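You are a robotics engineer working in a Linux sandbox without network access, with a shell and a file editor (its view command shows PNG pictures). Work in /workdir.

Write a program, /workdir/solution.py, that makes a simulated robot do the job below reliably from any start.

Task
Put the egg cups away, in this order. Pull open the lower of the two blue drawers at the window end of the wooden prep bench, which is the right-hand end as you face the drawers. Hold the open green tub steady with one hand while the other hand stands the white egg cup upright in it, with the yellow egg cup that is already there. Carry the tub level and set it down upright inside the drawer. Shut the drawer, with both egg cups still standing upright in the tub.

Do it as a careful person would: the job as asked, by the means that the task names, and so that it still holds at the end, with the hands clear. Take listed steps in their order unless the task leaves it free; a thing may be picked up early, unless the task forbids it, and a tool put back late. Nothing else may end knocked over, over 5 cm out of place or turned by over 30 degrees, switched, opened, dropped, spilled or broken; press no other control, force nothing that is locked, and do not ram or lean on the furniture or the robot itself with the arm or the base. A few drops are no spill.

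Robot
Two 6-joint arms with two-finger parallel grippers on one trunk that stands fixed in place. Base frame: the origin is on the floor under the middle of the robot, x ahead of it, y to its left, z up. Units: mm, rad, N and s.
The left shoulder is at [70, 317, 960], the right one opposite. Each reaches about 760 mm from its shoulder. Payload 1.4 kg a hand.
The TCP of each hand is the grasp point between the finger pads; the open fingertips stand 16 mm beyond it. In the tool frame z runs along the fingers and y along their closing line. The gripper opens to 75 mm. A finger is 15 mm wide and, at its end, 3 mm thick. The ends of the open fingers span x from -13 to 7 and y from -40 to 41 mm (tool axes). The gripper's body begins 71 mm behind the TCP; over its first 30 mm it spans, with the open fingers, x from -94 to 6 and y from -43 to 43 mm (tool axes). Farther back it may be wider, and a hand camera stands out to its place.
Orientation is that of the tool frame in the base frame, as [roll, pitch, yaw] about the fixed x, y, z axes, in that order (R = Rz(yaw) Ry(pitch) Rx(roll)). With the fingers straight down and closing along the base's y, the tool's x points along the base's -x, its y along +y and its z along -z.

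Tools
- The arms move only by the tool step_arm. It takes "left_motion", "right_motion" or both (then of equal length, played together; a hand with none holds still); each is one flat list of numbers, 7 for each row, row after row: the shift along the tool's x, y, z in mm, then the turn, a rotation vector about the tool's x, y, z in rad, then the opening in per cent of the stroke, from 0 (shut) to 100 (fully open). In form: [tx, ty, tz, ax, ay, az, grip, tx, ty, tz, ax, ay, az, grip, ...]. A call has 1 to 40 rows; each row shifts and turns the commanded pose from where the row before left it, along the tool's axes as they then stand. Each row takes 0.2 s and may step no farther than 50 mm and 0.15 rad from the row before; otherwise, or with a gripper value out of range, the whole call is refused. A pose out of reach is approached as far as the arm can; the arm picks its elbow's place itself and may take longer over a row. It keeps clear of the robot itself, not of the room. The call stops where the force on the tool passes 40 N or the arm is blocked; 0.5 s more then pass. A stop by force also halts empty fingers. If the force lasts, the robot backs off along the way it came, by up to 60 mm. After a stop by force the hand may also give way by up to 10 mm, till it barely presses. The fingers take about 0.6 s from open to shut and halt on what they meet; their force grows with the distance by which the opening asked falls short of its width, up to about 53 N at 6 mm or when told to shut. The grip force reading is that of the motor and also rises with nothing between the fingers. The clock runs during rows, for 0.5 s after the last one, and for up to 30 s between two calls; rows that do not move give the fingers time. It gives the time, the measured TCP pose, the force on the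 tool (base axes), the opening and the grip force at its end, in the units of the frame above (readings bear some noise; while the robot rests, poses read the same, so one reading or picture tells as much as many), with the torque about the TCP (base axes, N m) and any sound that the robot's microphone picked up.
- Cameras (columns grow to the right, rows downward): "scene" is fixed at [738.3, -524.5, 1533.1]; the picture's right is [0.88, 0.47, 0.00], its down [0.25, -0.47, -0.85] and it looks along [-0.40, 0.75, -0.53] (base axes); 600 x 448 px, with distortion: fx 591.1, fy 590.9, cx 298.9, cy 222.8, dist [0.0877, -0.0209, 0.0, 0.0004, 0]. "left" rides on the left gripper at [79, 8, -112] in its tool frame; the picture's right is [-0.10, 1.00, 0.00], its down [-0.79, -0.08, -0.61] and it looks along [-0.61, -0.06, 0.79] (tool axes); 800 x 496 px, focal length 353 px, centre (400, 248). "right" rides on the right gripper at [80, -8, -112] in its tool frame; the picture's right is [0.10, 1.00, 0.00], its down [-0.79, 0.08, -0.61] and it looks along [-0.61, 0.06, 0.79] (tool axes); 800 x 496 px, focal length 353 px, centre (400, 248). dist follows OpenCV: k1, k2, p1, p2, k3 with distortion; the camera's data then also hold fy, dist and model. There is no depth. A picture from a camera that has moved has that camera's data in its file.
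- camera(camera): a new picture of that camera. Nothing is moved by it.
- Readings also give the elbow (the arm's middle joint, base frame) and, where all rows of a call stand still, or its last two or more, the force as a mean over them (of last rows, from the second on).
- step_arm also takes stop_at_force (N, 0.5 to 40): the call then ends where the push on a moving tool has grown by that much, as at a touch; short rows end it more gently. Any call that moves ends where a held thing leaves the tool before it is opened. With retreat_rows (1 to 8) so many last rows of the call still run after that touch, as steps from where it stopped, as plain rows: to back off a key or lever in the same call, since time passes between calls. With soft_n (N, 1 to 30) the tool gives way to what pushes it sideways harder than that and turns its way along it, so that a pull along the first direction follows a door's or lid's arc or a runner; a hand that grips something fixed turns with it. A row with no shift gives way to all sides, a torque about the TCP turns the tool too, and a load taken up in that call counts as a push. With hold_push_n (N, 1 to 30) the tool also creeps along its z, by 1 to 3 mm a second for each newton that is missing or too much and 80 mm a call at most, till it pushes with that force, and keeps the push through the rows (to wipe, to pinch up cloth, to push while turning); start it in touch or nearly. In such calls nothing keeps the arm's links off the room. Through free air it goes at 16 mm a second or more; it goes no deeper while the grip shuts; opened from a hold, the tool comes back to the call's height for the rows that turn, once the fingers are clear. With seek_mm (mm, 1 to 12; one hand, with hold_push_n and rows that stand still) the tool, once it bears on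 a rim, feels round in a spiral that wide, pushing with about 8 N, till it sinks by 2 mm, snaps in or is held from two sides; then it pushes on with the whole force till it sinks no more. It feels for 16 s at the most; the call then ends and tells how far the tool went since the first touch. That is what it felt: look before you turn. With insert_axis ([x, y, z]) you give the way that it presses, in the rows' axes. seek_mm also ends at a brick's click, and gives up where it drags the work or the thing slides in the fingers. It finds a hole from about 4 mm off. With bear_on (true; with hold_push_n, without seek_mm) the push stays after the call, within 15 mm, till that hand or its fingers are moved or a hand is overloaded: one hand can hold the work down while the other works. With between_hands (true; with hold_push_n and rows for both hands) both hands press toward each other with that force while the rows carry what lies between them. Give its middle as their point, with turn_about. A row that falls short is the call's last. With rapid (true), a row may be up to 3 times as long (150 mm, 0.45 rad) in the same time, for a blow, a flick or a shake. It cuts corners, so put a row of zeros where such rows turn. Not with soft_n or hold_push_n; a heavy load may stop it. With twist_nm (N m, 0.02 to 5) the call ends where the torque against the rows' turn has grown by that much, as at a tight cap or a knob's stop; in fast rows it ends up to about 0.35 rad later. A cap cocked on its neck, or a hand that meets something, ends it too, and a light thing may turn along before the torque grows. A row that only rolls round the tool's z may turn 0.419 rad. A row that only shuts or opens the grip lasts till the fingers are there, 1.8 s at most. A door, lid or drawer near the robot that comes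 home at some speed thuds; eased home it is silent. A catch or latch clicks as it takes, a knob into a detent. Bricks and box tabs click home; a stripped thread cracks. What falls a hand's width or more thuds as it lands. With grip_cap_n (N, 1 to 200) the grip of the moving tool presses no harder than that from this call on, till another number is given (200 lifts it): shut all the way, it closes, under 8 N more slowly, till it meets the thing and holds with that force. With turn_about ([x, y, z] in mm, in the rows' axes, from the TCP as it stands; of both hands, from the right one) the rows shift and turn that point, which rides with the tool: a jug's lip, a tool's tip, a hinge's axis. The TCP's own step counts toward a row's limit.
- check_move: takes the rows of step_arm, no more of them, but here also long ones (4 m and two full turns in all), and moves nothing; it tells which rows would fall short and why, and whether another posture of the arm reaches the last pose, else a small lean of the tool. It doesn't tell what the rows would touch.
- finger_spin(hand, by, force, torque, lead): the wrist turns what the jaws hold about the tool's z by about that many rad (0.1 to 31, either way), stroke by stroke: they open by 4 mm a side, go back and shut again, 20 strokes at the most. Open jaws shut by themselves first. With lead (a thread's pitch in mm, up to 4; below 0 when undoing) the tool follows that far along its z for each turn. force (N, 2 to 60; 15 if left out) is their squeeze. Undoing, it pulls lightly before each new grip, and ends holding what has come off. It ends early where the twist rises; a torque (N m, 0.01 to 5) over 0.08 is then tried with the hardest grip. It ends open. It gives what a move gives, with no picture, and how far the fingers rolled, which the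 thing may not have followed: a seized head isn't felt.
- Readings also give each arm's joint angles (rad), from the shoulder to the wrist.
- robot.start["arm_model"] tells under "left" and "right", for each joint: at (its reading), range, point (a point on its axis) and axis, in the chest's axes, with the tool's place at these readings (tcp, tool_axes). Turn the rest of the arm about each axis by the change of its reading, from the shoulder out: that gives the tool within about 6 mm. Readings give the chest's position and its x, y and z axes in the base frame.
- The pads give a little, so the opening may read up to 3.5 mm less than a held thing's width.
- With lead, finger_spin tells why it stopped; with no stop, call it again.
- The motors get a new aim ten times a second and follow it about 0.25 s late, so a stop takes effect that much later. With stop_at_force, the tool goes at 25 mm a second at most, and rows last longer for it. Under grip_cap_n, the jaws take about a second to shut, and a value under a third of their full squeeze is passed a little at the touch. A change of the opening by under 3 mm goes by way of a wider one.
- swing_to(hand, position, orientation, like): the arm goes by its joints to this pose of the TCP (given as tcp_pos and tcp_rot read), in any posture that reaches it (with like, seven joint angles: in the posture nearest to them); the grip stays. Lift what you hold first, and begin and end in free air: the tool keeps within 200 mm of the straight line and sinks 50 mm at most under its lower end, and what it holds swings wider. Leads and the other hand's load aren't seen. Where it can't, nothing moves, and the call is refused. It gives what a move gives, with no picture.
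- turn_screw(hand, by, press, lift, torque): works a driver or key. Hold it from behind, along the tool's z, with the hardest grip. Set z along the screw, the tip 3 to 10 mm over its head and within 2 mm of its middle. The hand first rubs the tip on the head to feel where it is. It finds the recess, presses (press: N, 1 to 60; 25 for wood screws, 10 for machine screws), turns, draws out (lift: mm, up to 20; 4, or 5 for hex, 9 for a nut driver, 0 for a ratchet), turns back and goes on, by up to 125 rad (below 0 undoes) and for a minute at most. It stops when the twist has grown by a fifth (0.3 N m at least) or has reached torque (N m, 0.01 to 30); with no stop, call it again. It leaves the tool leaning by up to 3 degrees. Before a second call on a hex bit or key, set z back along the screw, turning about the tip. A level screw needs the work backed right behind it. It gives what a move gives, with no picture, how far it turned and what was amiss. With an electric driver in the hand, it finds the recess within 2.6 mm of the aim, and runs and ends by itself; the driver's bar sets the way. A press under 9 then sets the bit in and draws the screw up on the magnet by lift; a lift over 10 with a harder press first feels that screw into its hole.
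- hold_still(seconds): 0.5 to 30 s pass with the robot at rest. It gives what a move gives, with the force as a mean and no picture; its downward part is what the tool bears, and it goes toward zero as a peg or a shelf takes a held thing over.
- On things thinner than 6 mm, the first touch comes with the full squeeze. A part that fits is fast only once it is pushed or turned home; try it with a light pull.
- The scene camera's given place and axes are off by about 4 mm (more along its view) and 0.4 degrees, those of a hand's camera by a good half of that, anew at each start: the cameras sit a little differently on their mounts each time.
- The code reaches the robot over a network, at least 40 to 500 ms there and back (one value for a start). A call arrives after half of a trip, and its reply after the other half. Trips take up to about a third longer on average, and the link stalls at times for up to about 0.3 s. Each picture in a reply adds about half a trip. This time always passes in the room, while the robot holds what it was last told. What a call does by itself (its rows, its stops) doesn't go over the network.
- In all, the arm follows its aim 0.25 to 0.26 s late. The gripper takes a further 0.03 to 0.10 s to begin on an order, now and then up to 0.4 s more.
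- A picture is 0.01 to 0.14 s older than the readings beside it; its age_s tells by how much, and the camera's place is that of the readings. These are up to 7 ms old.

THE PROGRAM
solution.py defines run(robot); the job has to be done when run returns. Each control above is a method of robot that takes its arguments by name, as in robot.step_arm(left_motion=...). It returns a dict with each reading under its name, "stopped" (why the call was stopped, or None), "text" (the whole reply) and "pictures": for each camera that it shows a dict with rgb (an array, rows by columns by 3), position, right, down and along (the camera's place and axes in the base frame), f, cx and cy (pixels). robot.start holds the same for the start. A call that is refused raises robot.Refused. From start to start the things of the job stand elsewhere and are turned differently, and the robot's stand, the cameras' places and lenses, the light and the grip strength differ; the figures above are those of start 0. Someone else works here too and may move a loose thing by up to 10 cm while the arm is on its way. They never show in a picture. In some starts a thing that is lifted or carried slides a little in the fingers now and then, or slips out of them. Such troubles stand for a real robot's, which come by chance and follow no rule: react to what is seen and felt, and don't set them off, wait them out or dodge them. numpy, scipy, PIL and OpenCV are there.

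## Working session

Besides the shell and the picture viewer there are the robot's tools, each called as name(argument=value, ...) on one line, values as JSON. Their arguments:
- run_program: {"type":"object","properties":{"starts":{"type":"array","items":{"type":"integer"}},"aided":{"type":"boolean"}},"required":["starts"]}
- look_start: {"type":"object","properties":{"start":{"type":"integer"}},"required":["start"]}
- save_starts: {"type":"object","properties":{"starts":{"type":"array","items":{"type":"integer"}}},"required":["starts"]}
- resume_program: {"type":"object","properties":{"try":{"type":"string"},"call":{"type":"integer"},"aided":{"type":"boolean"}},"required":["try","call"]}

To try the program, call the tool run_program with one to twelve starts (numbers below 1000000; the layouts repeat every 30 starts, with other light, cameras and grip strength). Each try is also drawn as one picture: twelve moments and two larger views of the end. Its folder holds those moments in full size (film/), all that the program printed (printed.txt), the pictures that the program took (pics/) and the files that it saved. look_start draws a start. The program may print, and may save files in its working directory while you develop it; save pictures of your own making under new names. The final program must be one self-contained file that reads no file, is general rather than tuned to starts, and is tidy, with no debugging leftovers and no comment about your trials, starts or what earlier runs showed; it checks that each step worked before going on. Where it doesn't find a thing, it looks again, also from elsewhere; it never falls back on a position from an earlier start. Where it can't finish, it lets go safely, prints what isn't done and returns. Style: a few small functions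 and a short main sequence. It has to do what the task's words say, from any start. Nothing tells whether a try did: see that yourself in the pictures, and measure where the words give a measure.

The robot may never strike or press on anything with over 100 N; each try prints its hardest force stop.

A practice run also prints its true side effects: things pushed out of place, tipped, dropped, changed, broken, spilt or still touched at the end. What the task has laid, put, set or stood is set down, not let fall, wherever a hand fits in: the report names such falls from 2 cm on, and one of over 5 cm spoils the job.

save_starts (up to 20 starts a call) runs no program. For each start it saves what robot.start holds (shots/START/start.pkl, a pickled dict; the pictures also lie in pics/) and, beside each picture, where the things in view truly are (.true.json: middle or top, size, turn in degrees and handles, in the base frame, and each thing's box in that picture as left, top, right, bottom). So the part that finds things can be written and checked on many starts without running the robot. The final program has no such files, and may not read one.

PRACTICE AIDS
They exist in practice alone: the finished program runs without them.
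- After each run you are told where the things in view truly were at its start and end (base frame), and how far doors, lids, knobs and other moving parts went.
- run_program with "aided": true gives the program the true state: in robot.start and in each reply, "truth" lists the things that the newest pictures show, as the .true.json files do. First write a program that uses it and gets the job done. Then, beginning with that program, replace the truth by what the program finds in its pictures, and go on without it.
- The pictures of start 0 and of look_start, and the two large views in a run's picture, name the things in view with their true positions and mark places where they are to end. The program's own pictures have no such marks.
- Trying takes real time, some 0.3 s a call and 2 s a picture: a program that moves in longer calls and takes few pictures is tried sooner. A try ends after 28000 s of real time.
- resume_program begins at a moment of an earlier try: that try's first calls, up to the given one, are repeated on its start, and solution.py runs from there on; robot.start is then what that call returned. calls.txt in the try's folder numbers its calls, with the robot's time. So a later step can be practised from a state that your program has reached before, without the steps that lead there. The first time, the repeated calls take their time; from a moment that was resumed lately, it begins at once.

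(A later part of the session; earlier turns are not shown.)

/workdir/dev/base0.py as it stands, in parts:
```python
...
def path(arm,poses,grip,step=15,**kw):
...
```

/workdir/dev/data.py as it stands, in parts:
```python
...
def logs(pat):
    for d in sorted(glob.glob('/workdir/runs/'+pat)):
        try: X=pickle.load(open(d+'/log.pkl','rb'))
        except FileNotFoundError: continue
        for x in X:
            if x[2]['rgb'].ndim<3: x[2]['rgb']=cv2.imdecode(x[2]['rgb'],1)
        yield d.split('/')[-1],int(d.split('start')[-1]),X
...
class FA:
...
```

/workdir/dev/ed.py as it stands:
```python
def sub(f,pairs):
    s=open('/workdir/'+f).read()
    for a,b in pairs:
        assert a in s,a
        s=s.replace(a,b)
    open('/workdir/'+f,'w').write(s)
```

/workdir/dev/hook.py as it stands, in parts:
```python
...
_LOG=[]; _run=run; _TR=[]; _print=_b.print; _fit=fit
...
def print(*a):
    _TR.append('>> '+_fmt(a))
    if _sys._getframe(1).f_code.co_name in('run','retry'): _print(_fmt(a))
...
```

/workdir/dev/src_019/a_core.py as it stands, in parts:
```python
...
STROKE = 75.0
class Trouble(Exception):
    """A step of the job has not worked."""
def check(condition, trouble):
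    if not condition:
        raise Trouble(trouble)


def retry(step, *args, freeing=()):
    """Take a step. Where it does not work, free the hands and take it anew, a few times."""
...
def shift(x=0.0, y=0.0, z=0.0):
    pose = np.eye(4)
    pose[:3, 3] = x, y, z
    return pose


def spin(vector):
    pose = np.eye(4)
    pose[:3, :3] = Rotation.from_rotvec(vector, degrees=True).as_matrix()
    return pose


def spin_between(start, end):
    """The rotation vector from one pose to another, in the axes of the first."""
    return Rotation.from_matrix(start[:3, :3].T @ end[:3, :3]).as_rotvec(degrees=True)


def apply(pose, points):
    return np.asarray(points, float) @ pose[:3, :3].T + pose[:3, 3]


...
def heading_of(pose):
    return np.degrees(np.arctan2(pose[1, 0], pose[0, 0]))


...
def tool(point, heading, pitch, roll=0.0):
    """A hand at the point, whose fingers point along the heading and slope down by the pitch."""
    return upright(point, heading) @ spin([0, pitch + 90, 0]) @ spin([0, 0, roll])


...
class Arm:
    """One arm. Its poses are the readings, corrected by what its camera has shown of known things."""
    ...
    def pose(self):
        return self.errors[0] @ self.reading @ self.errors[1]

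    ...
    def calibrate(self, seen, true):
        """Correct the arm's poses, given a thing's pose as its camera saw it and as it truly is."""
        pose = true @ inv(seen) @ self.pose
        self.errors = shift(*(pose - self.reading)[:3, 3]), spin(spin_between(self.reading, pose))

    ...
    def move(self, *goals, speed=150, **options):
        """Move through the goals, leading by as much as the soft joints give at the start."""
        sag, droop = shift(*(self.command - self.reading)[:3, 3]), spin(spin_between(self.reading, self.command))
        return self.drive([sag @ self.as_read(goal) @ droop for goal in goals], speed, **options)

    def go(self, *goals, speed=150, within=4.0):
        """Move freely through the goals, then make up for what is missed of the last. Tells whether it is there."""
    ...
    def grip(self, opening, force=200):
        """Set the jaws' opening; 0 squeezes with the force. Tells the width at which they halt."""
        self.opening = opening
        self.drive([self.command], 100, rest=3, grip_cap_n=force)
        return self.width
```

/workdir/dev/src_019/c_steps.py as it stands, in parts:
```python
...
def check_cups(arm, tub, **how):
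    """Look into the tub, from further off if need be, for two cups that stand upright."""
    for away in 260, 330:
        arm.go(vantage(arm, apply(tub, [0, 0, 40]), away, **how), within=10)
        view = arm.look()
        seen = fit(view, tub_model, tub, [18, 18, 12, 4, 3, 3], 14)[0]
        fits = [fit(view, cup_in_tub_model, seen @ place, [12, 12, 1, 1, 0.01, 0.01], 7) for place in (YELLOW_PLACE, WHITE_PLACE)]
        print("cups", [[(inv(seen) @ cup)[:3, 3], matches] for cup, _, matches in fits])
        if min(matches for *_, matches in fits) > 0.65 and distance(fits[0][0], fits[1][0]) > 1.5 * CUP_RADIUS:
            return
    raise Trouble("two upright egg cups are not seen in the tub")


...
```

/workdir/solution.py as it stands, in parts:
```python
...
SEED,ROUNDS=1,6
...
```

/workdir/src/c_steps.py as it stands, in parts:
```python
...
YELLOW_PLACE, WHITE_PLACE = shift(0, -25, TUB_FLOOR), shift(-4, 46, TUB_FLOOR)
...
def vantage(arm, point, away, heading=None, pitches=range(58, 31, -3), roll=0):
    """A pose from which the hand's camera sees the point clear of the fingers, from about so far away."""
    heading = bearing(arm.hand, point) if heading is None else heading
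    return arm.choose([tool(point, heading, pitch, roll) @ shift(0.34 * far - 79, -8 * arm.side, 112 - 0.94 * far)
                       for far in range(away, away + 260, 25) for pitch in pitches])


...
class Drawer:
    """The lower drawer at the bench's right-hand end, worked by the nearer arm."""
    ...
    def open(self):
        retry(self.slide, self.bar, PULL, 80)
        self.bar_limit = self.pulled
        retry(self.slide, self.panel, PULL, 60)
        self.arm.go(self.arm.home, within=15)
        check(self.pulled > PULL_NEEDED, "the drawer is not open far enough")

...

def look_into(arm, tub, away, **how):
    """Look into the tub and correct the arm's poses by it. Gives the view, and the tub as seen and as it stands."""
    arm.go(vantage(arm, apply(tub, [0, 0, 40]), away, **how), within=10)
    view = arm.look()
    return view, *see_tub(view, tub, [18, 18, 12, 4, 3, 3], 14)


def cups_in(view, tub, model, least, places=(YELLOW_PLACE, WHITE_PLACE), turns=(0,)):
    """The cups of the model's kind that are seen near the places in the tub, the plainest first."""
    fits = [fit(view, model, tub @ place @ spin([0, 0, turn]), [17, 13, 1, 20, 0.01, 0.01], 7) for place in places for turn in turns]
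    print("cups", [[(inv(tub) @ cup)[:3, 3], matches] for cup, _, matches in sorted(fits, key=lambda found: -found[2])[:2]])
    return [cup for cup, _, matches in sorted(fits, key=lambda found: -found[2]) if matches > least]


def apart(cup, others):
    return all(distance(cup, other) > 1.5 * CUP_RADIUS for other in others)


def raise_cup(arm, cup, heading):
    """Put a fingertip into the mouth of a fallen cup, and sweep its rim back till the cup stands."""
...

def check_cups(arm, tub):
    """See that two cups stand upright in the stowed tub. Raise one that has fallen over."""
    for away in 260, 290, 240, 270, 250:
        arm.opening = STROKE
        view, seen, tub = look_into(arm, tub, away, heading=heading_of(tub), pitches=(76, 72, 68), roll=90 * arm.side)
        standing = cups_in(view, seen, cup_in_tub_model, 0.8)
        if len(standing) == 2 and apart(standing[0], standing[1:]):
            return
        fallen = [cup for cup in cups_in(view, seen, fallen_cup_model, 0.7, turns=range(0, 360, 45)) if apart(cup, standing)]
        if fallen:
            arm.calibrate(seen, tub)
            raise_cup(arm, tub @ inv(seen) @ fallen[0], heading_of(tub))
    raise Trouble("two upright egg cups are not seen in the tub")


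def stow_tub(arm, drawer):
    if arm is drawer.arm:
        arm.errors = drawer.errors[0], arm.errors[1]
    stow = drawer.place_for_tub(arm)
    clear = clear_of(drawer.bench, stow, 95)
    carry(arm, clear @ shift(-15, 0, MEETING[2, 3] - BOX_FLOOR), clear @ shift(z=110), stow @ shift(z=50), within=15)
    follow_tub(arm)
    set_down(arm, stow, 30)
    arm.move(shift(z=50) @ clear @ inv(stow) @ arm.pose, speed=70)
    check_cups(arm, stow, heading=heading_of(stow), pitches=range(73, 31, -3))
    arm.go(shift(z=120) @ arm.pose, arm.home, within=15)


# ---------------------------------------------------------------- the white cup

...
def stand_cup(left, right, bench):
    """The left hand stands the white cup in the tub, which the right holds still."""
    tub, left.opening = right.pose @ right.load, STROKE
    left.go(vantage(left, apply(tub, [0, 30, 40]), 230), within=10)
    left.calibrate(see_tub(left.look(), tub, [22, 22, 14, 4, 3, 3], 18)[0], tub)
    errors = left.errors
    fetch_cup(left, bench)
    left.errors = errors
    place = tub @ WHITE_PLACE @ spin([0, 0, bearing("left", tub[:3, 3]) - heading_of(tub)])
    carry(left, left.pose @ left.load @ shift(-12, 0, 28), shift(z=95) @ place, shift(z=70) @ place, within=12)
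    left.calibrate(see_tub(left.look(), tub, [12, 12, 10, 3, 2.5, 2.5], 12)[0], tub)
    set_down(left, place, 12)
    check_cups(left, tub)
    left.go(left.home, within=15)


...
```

```bash
cd /workdir && cat dev/mk.sh dev/hook.py dev/sum.py dev/ht.py dev/hs.py dev/z39.py; cat dev/ed.py dev/tr.sh; ls; ls runs 2>/dev/null | tail -5
```

```text
#!/bin/sh
cd /workdir; cat src/a_core.py src/b_vision.py src/c_steps.py > solution.py
[ "$1" = final ] || cat dev/hook.py >> solution.py
python -c "import ast;ast.parse(open('solution.py').read())"

# ---- development wrapper
import pickle as _pk, sys as _sys, builtins as _b
_LOG=[]; _run=run; _TR=[]; _print=_b.print; _fit=fit
np.set_printoptions(precision=1,suppress=True,linewidth=200)
def _fmt(a): return ' '.join('%.2f'%x if isinstance(x,(float,np.floating)) else _fmt(x) if isinstance(x,list) else str(x) for x in a)
def print(*a):
    _TR.append('>> '+_fmt(a))
    if _sys._getframe(1).f_code.co_name in('run','retry'): _print(_fmt(a))
def fit(view,model,guess,spread,grain,*a,**k):
    r=_fit(view,model,guess,spread,grain,*a,**k); name=getattr(model,'__name__','?')
    _LOG[-1][3].setdefault('fits',[]).append((name,guess,list(spread),grain,r,apply(r[0],model(apply(inv(r[0]),view.eye))[:,0])))
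    _TR.append('   fit %s q %.2f seen %s head %.1f lean %.1f d %s'%(name,r[2],r[0][:3,3],heading_of(r[0]),lean_of(r[0]),(r[0]-guess)[:3,3]))
    return r
class _Spy:
    def __init__(s,r): s.r=r; s.start=r.start; s.Refused=r.Refused; s.last=r.start; s.truth=r.start.get('truth'); s.n=0
    def __getattr__(s,name):
        f=getattr(s.r,name)
        def g(**kw):
            fr=_sys._getframe(1); st=[]
            while fr and fr.f_code.co_name!='run': st.append(fr.f_code.co_name); fr=fr.f_back
            r=f(**kw); s.truth=r.get('truth',s.truth); s.n+=1
            arm=_sys._getframe(1).f_locals.get('self')
            if name=='camera':
                corr=arm.pose@inv(arm.reading) if isinstance(arm,Arm) else np.eye(4)
                _LOG.append(('%d:%s'%(len(_LOG),'<'.join(st[1:3])),kw['camera'],r['pictures'][kw['camera']],dict(truth=s.truth,corr=corr,last={k:v for k,v in s.last.items() if k not in('pictures','left','right','scene','truth')})))
                tr=' '.join('%s%s t%s y%s'%(t['name'][:3],[round(c) for c in t['centre']],t.get('tilt'),t.get('yaw')) for t in r.get('truth') or [] if t['name'] in('egg cup','laundry pod tub'))
                _TR.append('  #%d [pic %d %s] %s'%(s.n,len(_LOG)-1,kw['camera'],tr))
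            elif name!='check_move':
                s.last=r; h='left' if 'left_motion' in kw else 'right'; lag=''
                if isinstance(arm,Arm): lag=str(np.round(np.array(r[h+'_tcp_pos'])-arm.command[:3,3],1))
                extra=[l for l in r['text'].split('\n') if not l.startswith(('left_','right_','clock','chest','left joints','right joints'))]
                _TR.append(_fmt(['  #%d %.1f %s %s'%(s.n,r['clock'],h[0],'<'.join([x for x in st[1:] if x not in('move',)][:3])),np.array(r[h+'_tcp_pos']).round().astype(int),'lag',lag,'w',str(r[h+'_gripper_width']),r['stopped'] or '',*extra]))
            return r
        return g
def run(robot):
    try: _run(_Spy(robot))
    finally:
        for x in _LOG:
            x[2]['rgb']=cv2.imencode('.png',x[2]['rgb'])[1]
        _pk.dump(_LOG,open('log.pkl','wb')); open('trace.txt','w').write('\n'.join(_TR)+'\n')
import sys,glob,re
# compact summary of runs
for d in sorted(glob.glob('/workdir/runs/'+sys.argv[1])):
    try: T=open(d+'/trace.txt').read().split('\n')
    except FileNotFoundError: continue
    o=[]; ev=[]
    for l in T:
        if m:=re.match(r'\s+fit (\w+)_model q (\S+)',l): o.append(m[1][0]+('y' if 'in_tub' in m[1] else '')+m[2][2:].replace('00','++') if m[2][0]=='1' else m[1][0]+('y' if 'in_tub' in m[1] else '')+m[2][2:])
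        elif l.startswith('>> pulled'): o.append('P'+l.split()[2].split('.')[0])
        elif l.startswith('>> spot'): o.append('s'+l.split()[-1][2:])
        elif l.startswith('>> pitch'): o.append('p'+l.split()[2])
        elif l.startswith('>> cups'): o.append(re.sub(r'\s+',' ',re.sub(r'\.\d*','',' '.join(re.findall(r'\[[^]]*\]',l)))))
        elif l.startswith('>> front'): o.append('F%+.0f'%(float(l.split()[3])-float(l.split()[2])))
        elif l.startswith('>> down'): o.append('D%+.0f'%float(l.rstrip(']').split()[-1]))
        elif l.startswith('>> slid'): o.append('S'+l.split()[2].split('.')[0])
        elif l.startswith('>> handle'): o.append('H'+l.split()[3])
        elif l.startswith('>> spare'): o.append('p'+l.split()[3][:2])
        elif l.startswith(('>> Try','>> Not','>> Stop')): o.append('<<'+l[3:]+'>>')
        n=l.split()[0] if l.strip() else ''
        if 'leant' in l: ev.append(n+' '+re.search(r'the (\w+ \w+) leant on something, up to (\d+)',l).expand(r'\1 leant \2'))
        if 'out of reach' in l and '(row' in l: ev.append(n+' short:'+l.split()[3].split('<')[-2 if '<' in l.split()[3] else 0]+':'+re.search(r'\(row \d+: ([^;]*)',l)[1][-22:])
        if 'stopped in' in l and 'as was asked' not in l: ev.append(n+' STOP '+l.split()[3])
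        if m:=re.search(r'heard: (\w+)',l):
            ev.append(n+' '+m[1])
    tl=[max(map(int,re.findall(r'lau\[[^]]*\] t(\d+)',l))) for l in T if 'lau[' in l]; tc=[max(map(int,re.findall(r'egg\[[^]]*\] t(\d+)',l))) for l in T if 'egg[' in l]
    print(d.split('/')[-1],' '.join(o),'| tilt',max(tl,default=-1),max(tc,default=-1),'|','; '.join(ev[:8]))
def tr(robot):
    return [(t['centre'],t['tilt']) for t in robot.truth if t['name']=='egg cup']
def run(robot):
    drawer,tub=setup(robot); arm=drawer.arm; rng=np.random.default_rng(SEED)
    arm.go(shift(z=150)@vantage(arm,apply(tub,[0,0,40]),260,heading_of(tub),[76],90*arm.side))
    for k in range(ROUNDS):
        arm.opening=STROKE
        view, seen, tub = look_into(arm, tub, 260, heading=heading_of(tub), pitches=(76, 72, 68), roll=90 * arm.side)
        cups=[(inv(seen)@c)[:3,3] for c in cups_in(view, seen, cup_in_tub_model, 0.8)]
        if len(cups)<2: print('not two'); break
        cups.sort(key=lambda c:c[1]); arm.calibrate(seen,tub)
        i=int(k%3==2); c=cups[i]; o=cups[1-i]
        for _ in range(300):
            a=rng.uniform(0,360); d=np.array([np.cos(np.radians(a)),np.sin(np.radians(a)),0]); q=c+28*d
            if abs(q[0])<36 and abs(q[1])<60 and norm(q-o)>52 and q[1]*c[1]>0: break
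        start,end=(tool(apply(tub,c+x*d+[0,0,31]),heading_of(tub),68,90*arm.side)@shift(z=-16) for x in (3,44))
        arm.grip(2); arm.go(shift(z=40)@start,speed=60); arm.go(start,speed=40,within=3); arm.move(end,speed=40); arm.move(shift(z=50)@arm.pose@shift(0,0,0),speed=50)
        n=len(_LOG)
        try: check_cups(arm,tub); res='ok'
        except Trouble as t: res=str(t)
        print('round',k,'cup',i,'dir %d'%a,res,[[t['tilt'] for t in x[3]['truth'] if t['name']=='egg cup'] for x in _LOG[n:]])
        if res!='ok': break

S={'bench': [[0.714254705294748, -0.6998858592401423, 0.0, 459.41890476390626], [0.6998858592401423, 0.714254705294748, 0.0, 384.90800869707635], [0.0, 0.0, 0.9999999999999999, 0.0], [0.0, 0.0, 0.0, 1.0]], 'de': [[[1.0, 0.0, 0.0, 5.382718656859481], [0.0, 1.0, 0.0, 8.464259229148155], [0.0, 0.0, 1.0, -7.8981908834698515], [0.0, 0.0, 0.0, 1.0]], [[0.9984284255856407, -0.05586635737824179, -0.004430473548650329, 0.0], [0.05566555518439781, 0.9977669675079502, -0.036911035152129276, 0.0], [0.006482665238270726, 0.036606401943861264, 0.9993087342699117, 0.0], [0.0, 0.0, 0.0, 1.0]]], 're': [[[1.0, 0.0, 0.0, -7.095125627193852], [0.0, 1.0, 0.0, -10.605246633264755], [0.0, 0.0, 1.0, -5.854291683182964], [0.0, 0.0, 0.0, 1.0]], [[0.9984401705403034, -0.003216365199407389, 0.05573940120196512, 0.0], [0.005868552398884312, 0.9988547702095381, -0.047483766935577064, 0.0], [-0.055522841643697765, 0.047736809953689764, 0.9973156025207136, 0.0], [0.0, 0.0, 0.0, 1.0]]], 'stow': [[0.714254705294748, -0.6998858592401423, 0.0, 391.7419998039854], [0.6998858592401423, 0.714254705294748, 0.0, 283.5910579760801], [0.0, 0.0, 0.9999999999999999, 597.9999999999999], [0.0, 0.0, 0.0, 1.0]], 'pulled': 359.25}
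def setup(robot):
    A=np.array
    r=robot.step_arm(left_motion=[0,0,0,0,0,0,80])
    robot.start=r
    arms=left,right=Arm(robot,"left"),Arm(robot,"right")
    for a in arms: a.opening=a.width
    right.errors=tuple(A(S['re'])); drawer=Drawer(arms,A(S['bench'])); drawer.errors=tuple(A(S['de'])); drawer.pulled=S['pulled']; drawer.bar_limit=265
    right.go(shift(z=120) @ right.pose, right.home, within=15)
    drawer.arm.errors=drawer.errors
    return drawer,A(S['stow'])
import sys; sys.path[:0]=['/workdir/dev']
from data import *
def state(run):
  for d,n,X in logs(run):
    def err(x):
        a=FA(x); return [shift(*(a.pose-a.reading)[:3,3]).tolist(),spin(spin_between(a.reading,a.pose)).tolist()]
    k=[i for i,x in enumerate(X) if 'sight<' in x[0]][0]; bench=X[k][3]['fits'][0][1]
    m=[x for x in X if 'measure' in x[0]][0]; c=[x for x in X if 'check_cups<stow' in x[0]][0]
    pulled=float([l for l in open('/workdir/runs/%s/trace.txt'%d) if l.startswith('>> pulled')][1].split()[2])
    return dict(bench=bench.tolist(),de=err(m),re=err(c),stow=c[3]['fits'][0][1].tolist(),pulled=pulled)
open('/workdir/dev/hs.py','w').write('''
S=%r
def setup(robot):
    A=np.array
    r=robot.step_arm(left_motion=[0,0,0,0,0,0,80])
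    robot.start=r
    arms=left,right=Arm(robot,"left"),Arm(robot,"right")
    for a in arms: a.opening=a.width
    right.errors=tuple(A(S['re'])); drawer=Drawer(arms,A(S['bench'])); drawer.errors=tuple(A(S['de'])); drawer.pulled=S['pulled']; drawer.bar_limit=265
    right.go(shift(z=120) @ right.pose, right.home, within=15)
    drawer.arm.errors=drawer.errors
    return drawer,A(S['stow'])
'''%state(sys.argv[1]))
def sub(f,pairs):
    s=open('/workdir/'+f).read()
    for a,b in pairs:
        assert a in s,a
        s=s.replace(a,b)
    open('/workdir/'+f,'w').write(s)
#!/bin/sh
# usage: tr.sh run from to : compact trace
sed -n "${2:-1},${3:-999}p" /workdir/runs/$1/trace.txt | sed -e 's/  */ /g' -e 's/\[ /[/g' -e 's/ \]/]/g' -e 's/_model//' -e 's/<retry//' -e 's/hand out of reach, approached as far as the arm can/SHORT/' -e 's/\.0 / /g' -e 's/lag \[[^]]*\] //' | cut -c1-${4:-170}
dev
pics
runs
shots
solution.py
src
start0
029_start142
029_start149
030_start133
031_start133
032_start133
```

```bash
cd /workdir && cp -r src dev/src_032 && python - <<'E'
import sys; sys.path[:0]=['dev']
from ed import sub
sub('src/c_steps.py',[
('''    """Look into the tub and correct the arm's poses by it. Gives the view, and the tub as seen and as it stands."""
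    arm.go(vantage(arm, apply(tub, [0, 0, 40]), away, **how), within=10)
''','''    """Look into the tub from the pose. Gives the view, and the tub as seen and as it stands."""
    arm.opening = STROKE
    arm.go(pose, within=10)
'''),
('def look_into(arm, tub, away, **how):','def look_into(arm, tub, pose):'),
('''def check_cups(arm, tub):
    """See that two cups stand upright in the stowed tub. Raise one that has fallen over."""
    for away in 260, 290, 240, 270, 250:
        arm.opening = STROKE
        view, seen, tub = look_into(arm, tub, away, heading=heading_of(tub), pitches=(76, 72, 68), roll=90 * arm.side)
        standing = cups_in(view, seen, cup_in_tub_model, 0.8)
        if len(standing) == 2 and apart(standing[0], standing[1:]):
            return
        fallen = [cup for cup in cups_in(view, seen, fallen_cup_model, 0.7, turns=range(0, 360, 45)) if apart(cup, standing)]
        if fallen:
            arm.calibrate(seen, tub)
            raise_cup(arm, tub @ inv(seen) @ fallen[0], heading_of(tub))
    raise Trouble("two upright egg cups are not seen in the tub")
''','''def check_cups(arm, tub, vantages):
    """See from the next vantage that two cups stand upright in the tub. Raise one that has fallen over."""
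    view, seen, tub = look_into(arm, tub, next(vantages))
    standing = cups_in(view, seen, cup_in_tub_model, 0.75)
    if len(standing) == 2 and apart(standing[0], standing[1:]):
        return
    fallen = cups_in(view, seen, fallen_cup_model, 0.7, turns=range(0, 360, 45))
    fallen = [cup for cup in fallen if apart(cup, standing)]
    check(fallen, "two upright egg cups are not seen in the tub")
    arm.calibrate(seen, tub)
    raise_cup(arm, tub @ inv(seen) @ fallen[0], heading_of(tub))
    raise Trouble("an egg cup had fallen over in the tub")


def check_stowed(drawer, tub):
    """Look down into the drawer, with the arm that works it."""
    arm, middle = drawer.arm, apply(tub, [0, 0, 40])
    arm.errors = drawer.errors
    vantages = [vantage(arm, middle, away, heading_of(tub), (76, 72, 68), 90 * arm.side) for away in (260, 290, 240)]
    arm.move(shift(z=150) @ vantages[0])
    retry(check_cups, arm, tub, itertools.cycle(vantages))
'''),
('''    check_cups(arm, stow, heading=heading_of(stow), pitches=range(73, 31, -3))
    arm.go(shift(z=120) @ arm.pose, arm.home, within=15)
''','''    arm.go(shift(z=120) @ arm.pose, arm.home, within=15)
    check_stowed(drawer, stow)
    drawer.arm.move(shift(z=150) @ drawer.arm.pose)
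'''),
('''    check_cups(left, tub)
    left.go(left.home, within=15)
''','''    for away in 260, 330:
        view, seen, _ = look_into(left, tub, vantage(left, apply(tub, [0, 0, 40]), away))
        if cups_in(view, seen, cup_in_tub_model, 0.6, [WHITE_PLACE]):
            break
    left.go(left.home, within=15)
'''),
])
E
git diff --no-index dev/src_019/c_steps.py src/c_steps.py | grep -n -A14 "^-def check_cups" | head -50; grep -h "cups" runs/029_*/trace.txt | head -5; grep -h "fit cup_in_tub" runs/0{19,29}_*/trace.txt | awk '{print $4}' | sort | uniq -c | head -30
```

```text
  #82 185.9 l go<check_cups<stand_cup [398  50 972] lag [ 0.   0.2 -8.2] w 60.1 
>> cups [ 15.  -23.2   4.9] 0.87 [-1.9 48.1  4.7] 0.94
  #98 223.9 r go<check_cups<stow_tub [375 220 780] lag [0.6 0.6 5.9] w 24.2 
  #99 225.1 r go<check_cups<stow_tub [374 217 764] lag [-0.7 -0.3  5.6] w 24.2 
>> cups [ 14.5 -25.1   4.1] 1.00 [-2.7 47.2  4.5] 0.99
      1 0.51
      1 0.67
      1 0.81
      1 0.86
      1 0.87
      2 0.88
      3 0.90
      2 0.91
      7 0.93
      9 0.94
      6 0.96
     20 0.97
     15 0.99
     27 1.00bash: git: command not found
```

```bash
cd /workdir && python - <<'E'
import sys; sys.path[:0]=['dev']
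from ed import sub
sub('src/c_steps.py',[
('''    for away in 260, 330:
        view, seen, _ = look_into(left, tub, vantage(left, apply(tub, [0, 0, 40]), away))
        if cups_in(view, seen, cup_in_tub_model, 0.6, [WHITE_PLACE]):
            break
    left.go(left.home, within=15)
''','''    looks = (look_into(left, tub, vantage(left, apply(tub, [0, 0, 40]), away)) for away in (260, 330))
    stands = any(cups_in(view, seen, cup_in_tub_model, 0.65, [WHITE_PLACE]) for view, seen, _ in looks)
    check(stands, "the white egg cup is not seen upright in the tub")
    left.go(left.home, within=15)
'''),
])
s=open('dev/sum.py').read()
s=s.replace("""o.append(re.sub(r'\\s+',' ',re.sub(r'\\.\\d*','',' '.join(re.findall(r'\\[[^]]*\\]',l)))))""","""o.append(re.sub(r'\\s+',' ',re.sub(r'\\.\\d*','',' '.join(re.findall(r'\\[[^]]*\\]',l)))).replace('[ ','[').replace(' ]',']'))""")
open('dev/sum.py','w').write(s)
E
sh dev/mk.sh; grep -n "cups" dev/sum.py
```

```text
12:        elif l.startswith('>> cups'): o.append(re.sub(r'\s+',' ',re.sub(r'\.\d*','',' '.join(re.findall(r'\[[^]]*\]',l)))).replace('[ ','[').replace(' ]',']'))
```

run_program(starts=[133,151,157,150,152,159,163,169], aided=true)

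```text
start 133: the program ran to its end; ended at 274 s after 120 calls; force stops 0; side effects: none; picture: runs/033_start133/film.png
truly, at the start (base frame, mm): fourth lower bench drawer from the left middle [610.0, 538.0, 619.0], slid to 0.0 (shut 0.0, open 405.0); egg cup middle [486.0, 626.0, 898.0], turned 172.0 degrees; laundry pod tub middle [497.0, 460.0, 907.0], turned 135.0 degrees; egg cup middle [525.0, 450.0, 902.0], turned 135.0 degrees; third upper bench drawer from the left middle [304.0, 845.0, 754.0], slid to 0.0 (shut 0.0, open 405.0); egg middle [486.0, 793.0, 913.0], turned -39.0 degrees; egg middle [536.0, 744.0, 913.0], turned -37.0 degrees; third lower bench drawer from the left middle [303.0, 845.0, 619.0], slid to -0.0 (shut 0.0, open 405.0)
truly, at the end (base frame, mm): fourth lower bench drawer from the left middle [610.0, 538.0, 619.0], slid to 0.0 (shut 0.0, open 405.0)
truly, parts that move: fourth lower bench drawer from the left slides from 0 (shut) to 405 (open) mm: 0 at the start, 0 to 347.9 on the way, 0 at the end; third upper bench drawer from the left slides from 0 (shut) to 405 (open) mm: 0 at the start, 0 to 0 on the way, 0 at the end; third lower bench drawer from the left slides from 0 (shut) to 405 (open) mm: -0 at the start, -0 to -0 on the way, -0 at the end; fourth upper bench drawer from the left slides from 0 (shut) to 405 (open) mm: 0 at the start, 0 to 0 on the way, 0 at the end

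start 151: the program ran to its end; ended at 255 s after 107 calls; force stops 0; side effects: none; picture: runs/033_start151/film.png
truly, at the start (base frame, mm): fourth lower bench drawer from the left middle [712.0, -151.0, 619.0], slid to 0.0 (shut 0.0, open 405.0); egg cup middle [534.0, 141.0, 898.0], turned -120.0 degrees; laundry pod tub middle [570.0, -130.0, 907.0], turned 90.0 degrees; pod tub top [570.0, -130.0, 884.0], turned 90.0 degrees; egg cup middle [585.0, -155.0, 902.0], turned 90.0 degrees; third upper bench drawer from the left middle [713.0, 283.0, 754.0], slid to 0.0 (shut 0.0, open 405.0); fourth upper bench drawer from the left middle [713.0, -151.0, 754.0], slid to 0.0 (shut 0.0, open 405.0); third lower bench drawer from the left middle [712.0, 283.0, 619.0], slid to -0.0 (shut 0.0, open 405.0); orange half middle [842.0, 258.0, 911.0], turned 90.0 degrees; egg middle [805.0, 117.0, 913.0], turned -84.0 degrees
truly, at the end (base frame, mm): fourth lower bench drawer from the left middle [712.0, -151.0, 619.0], slid to 0.0 (shut 0.0, open 405.0); egg cup middle [735.0, -120.0, 620.0], turned 172.0 degrees; laundry pod tub middle [738.0, -167.0, 625.0], turned 89.0 degrees
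truly, parts that move: fourth lower bench drawer from the left slides from 0 (shut) to 405 (open) mm: 0 at the start, 0 to 299.8 on the way, 0 at the end; third upper bench drawer from the left slides from 0 (shut) to 405 (open) mm: 0 at the start, 0 to 0 on the way, 0 at the end; fourth upper bench drawer from the left slides from 0 (shut) to 405 (open) mm: 0 at the start, 0 to 0 on the way, 0 at the end; third lower bench drawer from the left slides from 0 (shut) to 405 (open) mm: -0 at the start, -0 to -0 on the way, -0 at the end

start 157: the program ran to its end; ended at 255 s after 111 calls; force stops 0; side effects: none; picture: runs/033_start157/film.png
truly, at the start (base frame, mm): fourth lower bench drawer from the left middle [812.0, -101.0, 619.0], slid to 0.0 (shut 0.0, open 405.0); egg cup middle [635.0, 224.0, 898.0], turned 126.0 degrees; laundry pod tub middle [670.0, -80.0, 907.0], turned 90.0 degrees; pod tub top [670.0, -80.0, 884.0], turned 90.0 degrees; egg cup middle [685.0, -105.0, 902.0], turned 90.0 degrees; third upper bench drawer from the left middle [813.0, 333.0, 754.0], slid to 0.0 (shut 0.0, open 405.0)
truly, at the end (base frame, mm): fourth lower bench drawer from the left middle [812.0, -101.0, 619.0], slid to -0.0 (shut 0.0, open 405.0); egg cup middle [867.0, -63.0, 620.0], turned 55.0 degrees; laundry pod tub middle [871.0, -107.0, 625.0], turned 89.0 degrees
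truly, parts that move: fourth lower bench drawer from the left slides from 0 (shut) to 405 (open) mm: 0 at the start, 0 to 365.9 on the way, -0 at the end; third upper bench drawer from the left slides from 0 (shut) to 405 (open) mm: 0 at the start, 0 to 0 on the way, 0 at the end; fourth upper bench drawer from the left slides from 0 (shut) to 405 (open) mm: 0 at the start, 0 to 0 on the way, 0 at the end; third lower bench drawer from the left slides from 0 (shut) to 405 (open) mm: -0 at the start, -0 to -0 on the way, -0 at the end

start 150: the program ran to its end; ended at 274 s after 125 calls; force stops 0; side effects: none; picture: runs/033_start150/film.png
truly, at the start (base frame, mm): fourth lower bench drawer from the left middle [646.0, 503.0, 619.0], slid to 0.0 (shut 0.0, open 405.0); egg cup middle [516.0, 639.0, 898.0], turned 95.0 degrees; laundry pod tub middle [530.0, 417.0, 907.0], turned 135.0 degrees; pod tub top [530.0, 417.0, 884.0], turned 135.0 degrees; third upper bench drawer from the left middle [339.0, 810.0, 754.0], slid to 0.0 (shut 0.0, open 405.0); egg cup middle [559.0, 410.0, 902.0], turned 135.0 degrees; third lower bench drawer from the left middle [339.0, 810.0, 619.0], slid to -0.0 (shut 0.0, open 405.0); egg middle [522.0, 758.0, 913.0], turned -39.0 degrees; egg middle [571.0, 708.0, 913.0], turned -37.0 degrees
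truly, at the end (base frame, mm): fourth lower bench drawer from the left middle [646.0, 503.0, 619.0], slid to 0.0 (shut 0.0, open 405.0)
truly, parts that move: fourth lower bench drawer from the left slides from 0 (shut) to 405 (open) mm: 0 at the start, 0 to 375.8 on the way, 0 at the end; third upper bench drawer from the left slides from 0 (shut) to 405 (open) mm: 0 at the start, 0 to 0 on the way, 0 at the end; third lower bench drawer from the left slides from 0 (shut) to 405 (open) mm: -0 at the start, -0 to -0 on the way, -0 at the end; fourth upper bench drawer from the left slides from 0 (shut) to 405 (open) mm: 0 at the start, 0 to 0 on the way, 0 at the end

start 152: the program ran to its end; ended at 241 s after 111 calls; force stops 0; side effects: none; picture: runs/033_start152/film.png
truly, at the start (base frame, mm): fourth lower bench drawer from the left middle [762.0, -101.0, 619.0], slid to 0.0 (shut 0.0, open 405.0); egg cup middle [638.0, 166.0, 898.0], turned -106.0 degrees; laundry pod tub middle [620.0, -80.0, 907.0], turned 90.0 degrees; pod tub top [620.0, -80.0, 884.0], turned 90.0 degrees; egg cup middle [635.0, -105.0, 902.0], turned 90.0 degrees; third upper bench drawer from the left middle [763.0, 333.0, 754.0], slid to 0.0 (shut 0.0, open 405.0); fourth upper bench drawer from the left middle [763.0, -101.0, 754.0], slid to 0.0 (shut 0.0, open 405.0)
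truly, at the end (base frame, mm): fourth lower bench drawer from the left middle [762.0, -101.0, 619.0], slid to -0.0 (shut 0.0, open 405.0); egg cup middle [814.0, -71.0, 620.0], turned -171.0 degrees; laundry pod tub middle [820.0, -119.0, 625.0], turned 90.0 degrees
truly, parts that move: fourth lower bench drawer from the left slides from 0 (shut) to 405 (open) mm: 0 at the start, 0 to 352 on the way, -0 at the end; third upper bench drawer from the left slides from 0 (shut) to 405 (open) mm: 0 at the start, 0 to 0 on the way, 0 at the end; fourth upper bench drawer from the left slides from 0 (shut) to 405 (open) mm: 0 at the start, 0 to 0 on the way, 0 at the end

start 159: the program ran to its end; ended at 282 s after 117 calls; force stops 0; side effects: none; picture: runs/033_start159/film.png
truly, at the start (base frame, mm): fourth lower bench drawer from the left middle [712.0, -101.0, 619.0], slid to 0.0 (shut 0.0, open 405.0); egg cup middle [601.0, 160.0, 898.0], turned -116.0 degrees; laundry pod tub middle [570.0, -80.0, 907.0], turned 90.0 degrees; pod tub top [570.0, -80.0, 884.0], turned 90.0 degrees; egg cup middle [585.0, -105.0, 902.0], turned 90.0 degrees; third upper bench drawer from the left middle [713.0, 333.0, 754.0], slid to 0.0 (shut 0.0, open 405.0); fourth upper bench drawer from the left middle [713.0, -101.0, 754.0], slid to 0.0 (shut 0.0, open 405.0); third lower bench drawer from the left middle [712.0, 333.0, 619.0], slid to -0.0 (shut 0.0, open 405.0); egg middle [805.0, 167.0, 913.0], turned -84.0 degrees; orange half middle [842.0, 308.0, 911.0], turned 90.0 degrees
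truly, at the end (base frame, mm): fourth lower bench drawer from the left middle [712.0, -101.0, 619.0], slid to 0.1 (shut 0.0, open 405.0); egg cup middle [741.0, -71.0, 620.0], turned 180.0 degrees; laundry pod tub middle [742.0, -117.0, 625.0], turned 89.0 degrees
truly, parts that move: fourth lower bench drawer from the left slides from 0 (shut) to 405 (open) mm: 0 at the start, 0 to 299.6 on the way, 0.1 at the end; third upper bench drawer from the left slides from 0 (shut) to 405 (open) mm: 0 at the start, 0 to 0 on the way, 0 at the end; fourth upper bench drawer from the left slides from 0 (shut) to 405 (open) mm: 0 at the start, 0 to 0 on the way, 0 at the end; third lower bench drawer from the left slides from 0 (shut) to 405 (open) mm: -0 at the start, -0 to -0 on the way, -0 at the end
Trying again: the white egg cup is not where it was

start 163: the program ran to its end; ended at 277 s after 126 calls; force stops 0; side effects: none; picture: runs/033_start163/film.png
truly, at the start (base frame, mm): fourth lower bench drawer from the left middle [610.0, 538.0, 619.0], slid to 0.0 (shut 0.0, open 405.0); egg cup middle [486.0, 626.0, 898.0], turned 172.0 degrees; laundry pod tub middle [495.0, 453.0, 907.0], turned 135.0 degrees; pod tub top [495.0, 453.0, 884.0], turned 135.0 degrees; egg cup middle [523.0, 445.0, 902.0], turned 135.0 degrees; third upper bench drawer from the left middle [304.0, 845.0, 754.0], slid to 0.0 (shut 0.0, open 405.0); egg middle [486.0, 793.0, 913.0], turned -39.0 degrees; egg middle [536.0, 744.0, 913.0], turned -37.0 degrees; third lower bench drawer from the left middle [303.0, 845.0, 619.0], slid to -0.0 (shut 0.0, open 405.0)
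truly, at the end (base frame, mm): fourth lower bench drawer from the left middle [610.0, 538.0, 619.0], slid to -0.0 (shut 0.0, open 405.0)
truly, parts that move: fourth lower bench drawer from the left slides from 0 (shut) to 405 (open) mm: 0 at the start, 0 to 346.2 on the way, -0 at the end; third upper bench drawer from the left slides from 0 (shut) to 405 (open) mm: 0 at the start, 0 to 0 on the way, 0 at the end; third lower bench drawer from the left slides from 0 (shut) to 405 (open) mm: -0 at the start, -0 to -0 on the way, -0 at the end; fourth upper bench drawer from the left slides from 0 (shut) to 405 (open) mm: 0 at the start, 0 to 0 on the way, 0 at the end

start 169: the program ran to its end; ended at 280 s after 121 calls; force stops 0; side effects: none; picture: runs/033_start169/film.png
truly, at the start (base frame, mm): fourth lower bench drawer from the left middle [762.0, -51.0, 619.0], slid to 0.0 (shut 0.0, open 405.0); egg cup middle [742.0, 108.0, 898.0], turned 15.0 degrees; laundry pod tub middle [620.0, -30.0, 907.0], turned 90.0 degrees; pod tub top [620.0, -30.0, 884.0], turned 90.0 degrees; egg cup middle [635.0, -55.0, 902.0], turned 90.0 degrees; third upper bench drawer from the left middle [763.0, 383.0, 754.0], slid to 0.0 (shut 0.0, open 405.0)
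truly, at the end (base frame, mm): fourth lower bench drawer from the left middle [762.0, -51.0, 619.0], slid to 0.2 (shut 0.0, open 405.0); egg cup middle [810.0, -26.0, 620.0], turned -50.0 degrees; laundry pod tub middle [813.0, -69.0, 625.0], turned 90.0 degrees
truly, parts that move: fourth lower bench drawer from the left slides from 0 (shut) to 405 (open) mm: 0 at the start, 0 to 345 on the way, 0.2 at the end; third upper bench drawer from the left slides from 0 (shut) to 405 (open) mm: 0 at the start, 0 to 0 on the way, 0 at the end; fourth upper bench drawer from the left slides from 0 (shut) to 405 (open) mm: 0 at the start, 0 to 0 on the way, 0 at the end
```

```bash
cd /workdir && python dev/sum.py '033*'; grep -h "pic.*egg" runs/033_start133/trace.txt | cut -c1-150 | tail -12
```

```text
033_start133 b91 b90 b88 b86 P262 p98 F-6 P358 t++ t++ t++ p50 t95 S-1 t91 S-2 t85 t82 p38 t92 S3 t91 c86 s41 c84 s80 c76 s48 p50 t83 D-2 t91 cy99 [-5 40 4] t96 S9 D+17 t99 cy++ cy95 [12 -26 4] [-3 39 4] p99 F-7 P202 p98 F+5 P-1 b89 b89 H0.14 | tilt 7 7 | #43 short:pinch_tub:uld meet the other arm; #113 click
033_start150 b95 b99 b86 b87 P322 p98 F-3 P381 t94 t99 t++ p50 t93 S0 t93 S-0 t84 t92 p36 t88 S-0 t91 c99 s52 c70 s64 c74 s50 p50 t84 D-2 t91 cy99 [0 43 4] t92 S5 D+17 t++ cy++ cy++ [15 -24 4] [0 41 4] p99 F-1 P263 p99 F+4 P-1 b88 b98 H0.24 | tilt 4 4 | #118 click
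033_start151 b83 b92 b87 b72 P244 p94 F-1 P304 t++ t91 t94 p50 t95 S-1 t88 S-1 t87 c75 s62 c68 s58 c70 s42 p50 t81 D-3 t88 cy93 [-3 48 4] t89 S0 D+3 t++ cy94 cy++ [-4 46 4] [15 -27 4] p++ F+1 P200 p99 F-5 P-1 b83 b95 H0.19 | tilt 2 2 | #100 click
033_start152 b90 b90 b92 b81 P288 p++ F+4 P362 t++ t++ t90 p50 t96 S2 t91 S2 t87 c79 s77 c71 s68 c75 s60 p50 t78 D-4 t88 cy88 [-7 48 4] t96 S1 D+5 t++ cy++ cy99 [15 -27 4] [-5 46 4] p++ F+2 P237 p92 F-7 P-3 b91 b96 H0.08 | tilt 2 2 | #105 click
033_start157 b96 b98 b89 b78 P349 p++ F-1 P370 t98 t++ t++ p42 t96 S-0 t98 S-1 t88 c88 s80 c85 s80 c86 s53 p50 t82 D-2 t90 cy96 [-4 44 4] t88 S-1 D+2 t++ cy++ cy++ [15 -26 4] [-4 42 4] p++ F-0 P289 p95 F-0 P-1 b92 b94 H0.10 | tilt 1 2 | #105 click
033_start159 b85 b90 b87 b80 P246 p99 F+0 P304 t++ t97 t++ p50 t96 S-0 t86 S-0 t91 c83 s31 c00 s00 <<Trying again: the white egg cup is not where it was>> t90 c99 s76 c94 s60 c86 s47 p50 t81 D-5 t89 cy93 [-2 46 4] t92 S-0 D-1 t92 cy++ cy99 [15 -29 3] [-2 41 4] p98 F+1 P205 p98 F-6 P-2 b90 b93 H0.23 | tilt 2 2 | #111 click
033_start163 b90 b93 b87 b89 P266 p98 F-8 P356 t++ t++ t++ p50 t91 S-1 t94 S-1 t85 t91 p36 t++ S-0 t90 c90 s60 c84 s80 c75 s56 p50 t84 D-3 t91 cy99 [-3 41 4] t++ S0 D+10 t95 cy99 cy++ [-3 41 4] [14 -25 4] p99 F-7 P208 p98 F+4 P-0 b86 b91 H0.17 | tilt 2 2 | #43 short:pinch_tub:uld meet the other arm; #119 click
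033_start169 b91 b82 b88 b76 P274 p++ F+4 P352 t97 t98 t++ p50 t96 S-2 t92 S2 t89 c90 s65 c79 s67 c76 s41 p16 c87 s74 c72 s74 c81 s63 p50 t80 D-2 t90 cy96 [-3 43 4] t92 S2 D+1 t97 cy++ cy++ [15 -26 4] [-3 41 4] p99 F+0 P224 p91 F-4 P-1 b89 b90 H1.21 | tilt 2 2 | #115 click
  #56 [pic 12 right] egg[486, 626, 898] t0 y172.0 lau[450, -4, 841] t2 y133.0 egg[476, -14, 836] t2 y133.0
  #58 [pic 13 left] egg[486, 626, 898] t0 y172.0 lau[450, -5, 841] t2 y133.0 egg[476, -14, 835] t2 y133.0
  #60 [pic 14 left] egg[486, 626, 898] t0 y172.0 lau[450, -5, 840] t2 y133.0 egg[476, -15, 835] t2 y133.0
  #62 [pic 15 left] egg[486, 626, 898] t0 y172.0 lau[450, -5, 840] t2 y133.0 egg[476, -15, 834] t2 y133.0
  #64 [pic 16 left] egg[486, 626, 898] t0 y172.0 lau[449, -5, 840] t2 y133.0 egg[476, -15, 834] t2 y133.0
  #70 [pic 17 left] egg[418, 21, 901] t2 y99.0 lau[449, -6, 839] t2 y133.0 egg[476, -16, 833] t2 y133.0
  #80 [pic 18 left] egg[418, 17, 830] t1 y98.0 lau[450, -9, 835] t1 y133.0 egg[477, -19, 829] t1 y133.0
  #83 [pic 19 right] egg[359, 290, 642] t7 y103.0 lau[392, 266, 648] t7 y138.0 egg[420, 259, 644] t7 y138.0
  #96 [pic 20 left] egg[374, 305, 620] t0 y102.0 lau[406, 280, 625] t0 y138.0 egg[434, 273, 620] t0 y138.0
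  #99 [pic 21 left] egg[374, 305, 620] t0 y102.0 lau[406, 280, 625] t0 y138.0 egg[434, 273, 620] t0 y138.0
  #109 [pic 22 left] egg[475, 407, 620] t0 y102.0 lau[508, 381, 625] t0 y138.0 egg[535, 375, 620] t0 y138.0
  #118 [pic 23 left] egg[620, 552, 620] t0 y102.0 lau[652, 526, 625] t0 y138.0 egg[680, 519, 620] t0 y138.0
```

```bash
cd /workdir && sh dev/tr.sh 033_start151 1 999 130 | sed -n '/stow_tub/,$p' | head -40; cat > dev/z39.py <<'E'
import sys; sys.path[:0]=['/workdir/dev']
from data import *
def state(run):
  for d,n,X in logs(run):
    def err(x):
        a=FA(x); return [shift(*(a.pose-a.reading)[:3,3]).tolist(),spin(spin_between(a.reading,a.pose)).tolist()]
    k=[i for i,x in enumerate(X) if 'sight<' in x[0]][0]; bench=X[k][3]['fits'][0][1]
    c=[x for x in X if 'look_into<check_cups' in x[0]][0]
    pulled=float([l for l in open('/workdir/runs/%s/trace.txt'%d) if l.startswith('>> pulled')][1].split()[2])
    return dict(bench=bench.tolist(),de=err(c),stow=c[3]['fits'][0][1].tolist(),pulled=pulled)
open('/workdir/dev/hs.py','w').write('''
S=%r
def setup(robot):
    A=np.array
    r=robot.step_arm(left_motion=[0,0,0,0,0,0,100])
    robot.start=r
    arms=left,right=Arm(robot,"left"),Arm(robot,"right")
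    for a in arms: a.opening=a.width
    drawer=Drawer(arms,A(S['bench'])); drawer.errors=tuple(A(S['de'])); drawer.pulled=S['pulled']; drawer.bar_limit=265
    drawer.arm.errors=drawer.errors
    return drawer,A(S['stow'])
'''%state(sys.argv[1]))
E
cat > dev/ht.py <<'E'
def run(robot):
    drawer,tub=setup(robot); arm=drawer.arm; rng=np.random.default_rng(SEED)
    for k in range(ROUNDS):
        arm.errors=drawer.errors
        view, seen, tub = look_into(arm, tub, vantage(arm,apply(tub,[0,0,40]),260,heading_of(tub),(76, 72, 68),90 * arm.side))
        cups=[(inv(seen)@c)[:3,3] for c in cups_in(view, seen, cup_in_tub_model, 0.8)]
        if len(cups)<2: print('not two'); break
        cups.sort(key=lambda c:c[1]); arm.calibrate(seen,tub)
        i=int(k%3==2); c=cups[i]; o=cups[1-i]
        for _ in range(300):
            a=rng.uniform(0,360); d=np.array([np.cos(np.radians(a)),np.sin(np.radians(a)),0]); q=c+28*d
            if abs(q[0])<36 and abs(q[1])<60 and norm(q-o)>52 and q[1]*c[1]>0: break
        start,mid,end=(tool(apply(tub,c+x*d+[0,0,z]),heading_of(tub),68,90*arm.side)@shift(z=-16) for x,z in ((12,33),(20,22),(36,16)))
        arm.grip(2); arm.go(shift(z=40)@start,speed=60); arm.go(start,speed=40,within=3); arm.move(mid,end,speed=30); arm.move(shift(z=60)@arm.pose,speed=50)
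        n=len(_LOG)
        try: check_stowed(drawer,tub); res='ok'
        except Trouble as t: res=str(t)
        print('round',k,'cup',i,'dir %d'%a,res,[[t['tilt'] for t in x[3]['truth'] if t['name']=='egg cup'] for x in _LOG[n:]])
        if res!='ok': break
E
python dev/z39.py 033_start151 && (cat src/a_core.py src/b_vision.py src/c_steps.py dev/hs.py dev/ht.py; echo "SEED,ROUNDS=1,6"; cat dev/hook.py) > solution.py
```

```text
 #67 156.1 r go<carry<stow_tub [430 -249 673] w 2.4 
 #68 [pic 16 right] egg[424, -120, 665] t1 y172 lau[427, -167, 671] t1 y89 egg[441, -193, 666] t1 y89.0
 fit tub q 0.89 seen [422.9 -178.6 642.9] head -3.1 lean 2 d [1.7 1.3 -0.7]
>> slid 0.68
 #69 159.3 r go<carry<set_down [436 -250 656] w 2.4 
 #70 161.3 r touch_down<set_down<stow_tub [435 -250 650] w 2.4 
 #71 163.3 r touch_down<set_down<stow_tub [435 -250 644] w 2.4 
 #72 165.3 r touch_down<set_down<stow_tub [433 -250 638] w 2.4 
 #73 167.3 r touch_down<set_down<stow_tub [432 -250 632] w 2.4 
 #74 169.3 r touch_down<set_down<stow_tub [434 -249 629] w 2.4 
 #75 171.3 r touch_down<set_down<stow_tub [435 -249 628] w 2.4 
 #76 173.3 r set_down<stow_tub [440 -248 629] w 2.4 
>> down [4. 2.8 2.7]
 #77 175.1 r grip<set_down<stow_tub [441 -248 628] w 24.2 
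 #78 177.9 r set_down<stow_tub [438 -248 686] w 24.2 
 #79 180.6 r stow_tub [399 -246 738] w 24.2 
 #80 184.6 r go<stow_tub [296 -309 1040] w 24.2 
 #81 188.7 r check_stowed<stow_tub [396 -179 917] w 24.2 
 #82 191.5 r go<look_into<check_cups [403 -173 769] w 74.3 
 #83 [pic 17 right] egg[435, -120, 620] t0 y172 lau[438, -167, 625] t0 y89 egg[452, -193, 620] t0 y89.0
 fit tub q 1.00 seen [432.1 -180.9 593.6] head -2.8 lean 2.5 d [3.4 0. -4.4]
 fit cup_in_tub q 0.94 seen [446.5 -208.7 598.9] head 10.5 lean 2.5 d [15.8 -3. 0.5]
 fit cup_in_tub q 1.00 seen [430.3 -134.3 596.2] head -3.9 lean 2.5 d [-0. 0.3 0.3]
>> cups [-4. 46.3 4.3] 1.00 [15.9 -27.2 4.] 0.94
 #84 195.6 r stow_tub [399 -176 909] w 74.3 
 #85 199.2 r take_hold<slide [262 -179 791] w 62.3 
 #86 [pic 18 right] egg[435, -120, 620] t0 y172 lau[438, -167, 625] t0 y89 egg[452, -193, 620] t0 y89.0
 fit panel q 1.00 seen [192.7 -175.8 -15.7] head -1.2 lean 2.2 d [13.1 -29.8 -15.7]
>> front 304.58 305.50
 #87 202.8 r go<take_hold<slide [244 -181 727] w 62.3 
 #88 205.3 r go<take_hold<slide [239 -183 682] w 62.3 
 #89 207.1 r grip<take_hold<slide [242 -183 682] w 30.9 
 #90 211.7 r press<slide [349 -184 681] w 30.2 
 #91 213.9 r press<slide [347 -182 681] w 30.1 
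>> pulled 200.93 30.10
 #92 215.7 r grip<slide [346 -183 680] w 56.1 
 #93 218.1 r slide<shut [356 -184 774] w 56.1 
 #94 221.2 r slide<shut [399 -182 951] w 56.1 
 #95 224.6 r take_hold<slide [310 -137 746] w 38.1 
 #96 [pic 19 right] egg[541, -120, 620] t0 y172 lau[544, -167, 625] t0 y89 egg[558, -193, 620] t0 y89.0
```

resume_program(try="033_start151", call=83, aided=true)

```text
start 151: the program ran to its end; ended at 423 s after 94 calls; force stops 1, the hardest at 41 N; side effects: none; picture: runs/034_start151/film.png
truly, at the start (base frame, mm): fourth lower bench drawer from the left middle [712.0, -151.0, 619.0], slid to 0.0 (shut 0.0, open 405.0); egg cup middle [534.0, 141.0, 898.0], turned -120.0 degrees; laundry pod tub middle [570.0, -130.0, 907.0], turned 90.0 degrees; pod tub top [570.0, -130.0, 884.0], turned 90.0 degrees; egg cup middle [585.0, -155.0, 902.0], turned 90.0 degrees; third upper bench drawer from the left middle [713.0, 283.0, 754.0], slid to 0.0 (shut 0.0, open 405.0); fourth upper bench drawer from the left middle [713.0, -151.0, 754.0], slid to 0.0 (shut 0.0, open 405.0); third lower bench drawer from the left middle [712.0, 283.0, 619.0], slid to -0.0 (shut 0.0, open 405.0); orange half middle [842.0, 258.0, 911.0], turned 90.0 degrees; egg middle [805.0, 117.0, 913.0], turned -84.0 degrees
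truly, at the end (base frame, mm): fourth lower bench drawer from the left middle [414.0, -151.0, 619.0], slid to 298.4 (shut 0.0, open 405.0); egg cup middle [459.0, -106.0, 620.0], turned -167.0 degrees; laundry pod tub middle [455.0, -148.0, 625.0], turned 90.0 degrees; pod tub top [455.0, -148.0, 602.0], turned 90.0 degrees; fourth lower bench drawer from the left top [470.0, -151.0, 598.0], turned -90.0 degrees; egg cup middle [471.0, -179.0, 620.0], turned 98.0 degrees; fourth upper bench drawer from the left middle [713.0, -151.0, 754.0], slid to -0.0 (shut 0.0, open 405.0); water measure middle [810.0, -44.0, 918.0], turned 90.0 degrees
truly, parts that move: fourth lower bench drawer from the left slides from 0 (shut) to 405 (open) mm: 0 at the start, 0 to 298.5 on the way, 298.4 at the end; third upper bench drawer from the left slides from 0 (shut) to 405 (open) mm: 0 at the start, 0 to 0 on the way, 0 at the end; fourth upper bench drawer from the left slides from 0 (shut) to 405 (open) mm: 0 at the start, 0 to 0 on the way, -0 at the end; third lower bench drawer from the left slides from 0 (shut) to 405 (open) mm: -0 at the start, -0 to -0 on the way, -0 at the end
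Trying again: an egg cup had fallen over in the tub
round 0 cup 0 dir 184 ok 0 60 0 0
Trying again: an egg cup had fallen over in the tub
round 1 cup 0 dir 51 ok 0 59 0 0
round 2 cup 1 dir 341 ok 0 0
Trying again: an egg cup had fallen over in the tub
Trying again: two upright egg cups are not seen in the tub
round 3 cup 0 dir 152 ok 0 60 0 0 0 0
round 4 cup 0 dir 297 ok 0 0
round 5 cup 1 dir 147 ok 0 0
```

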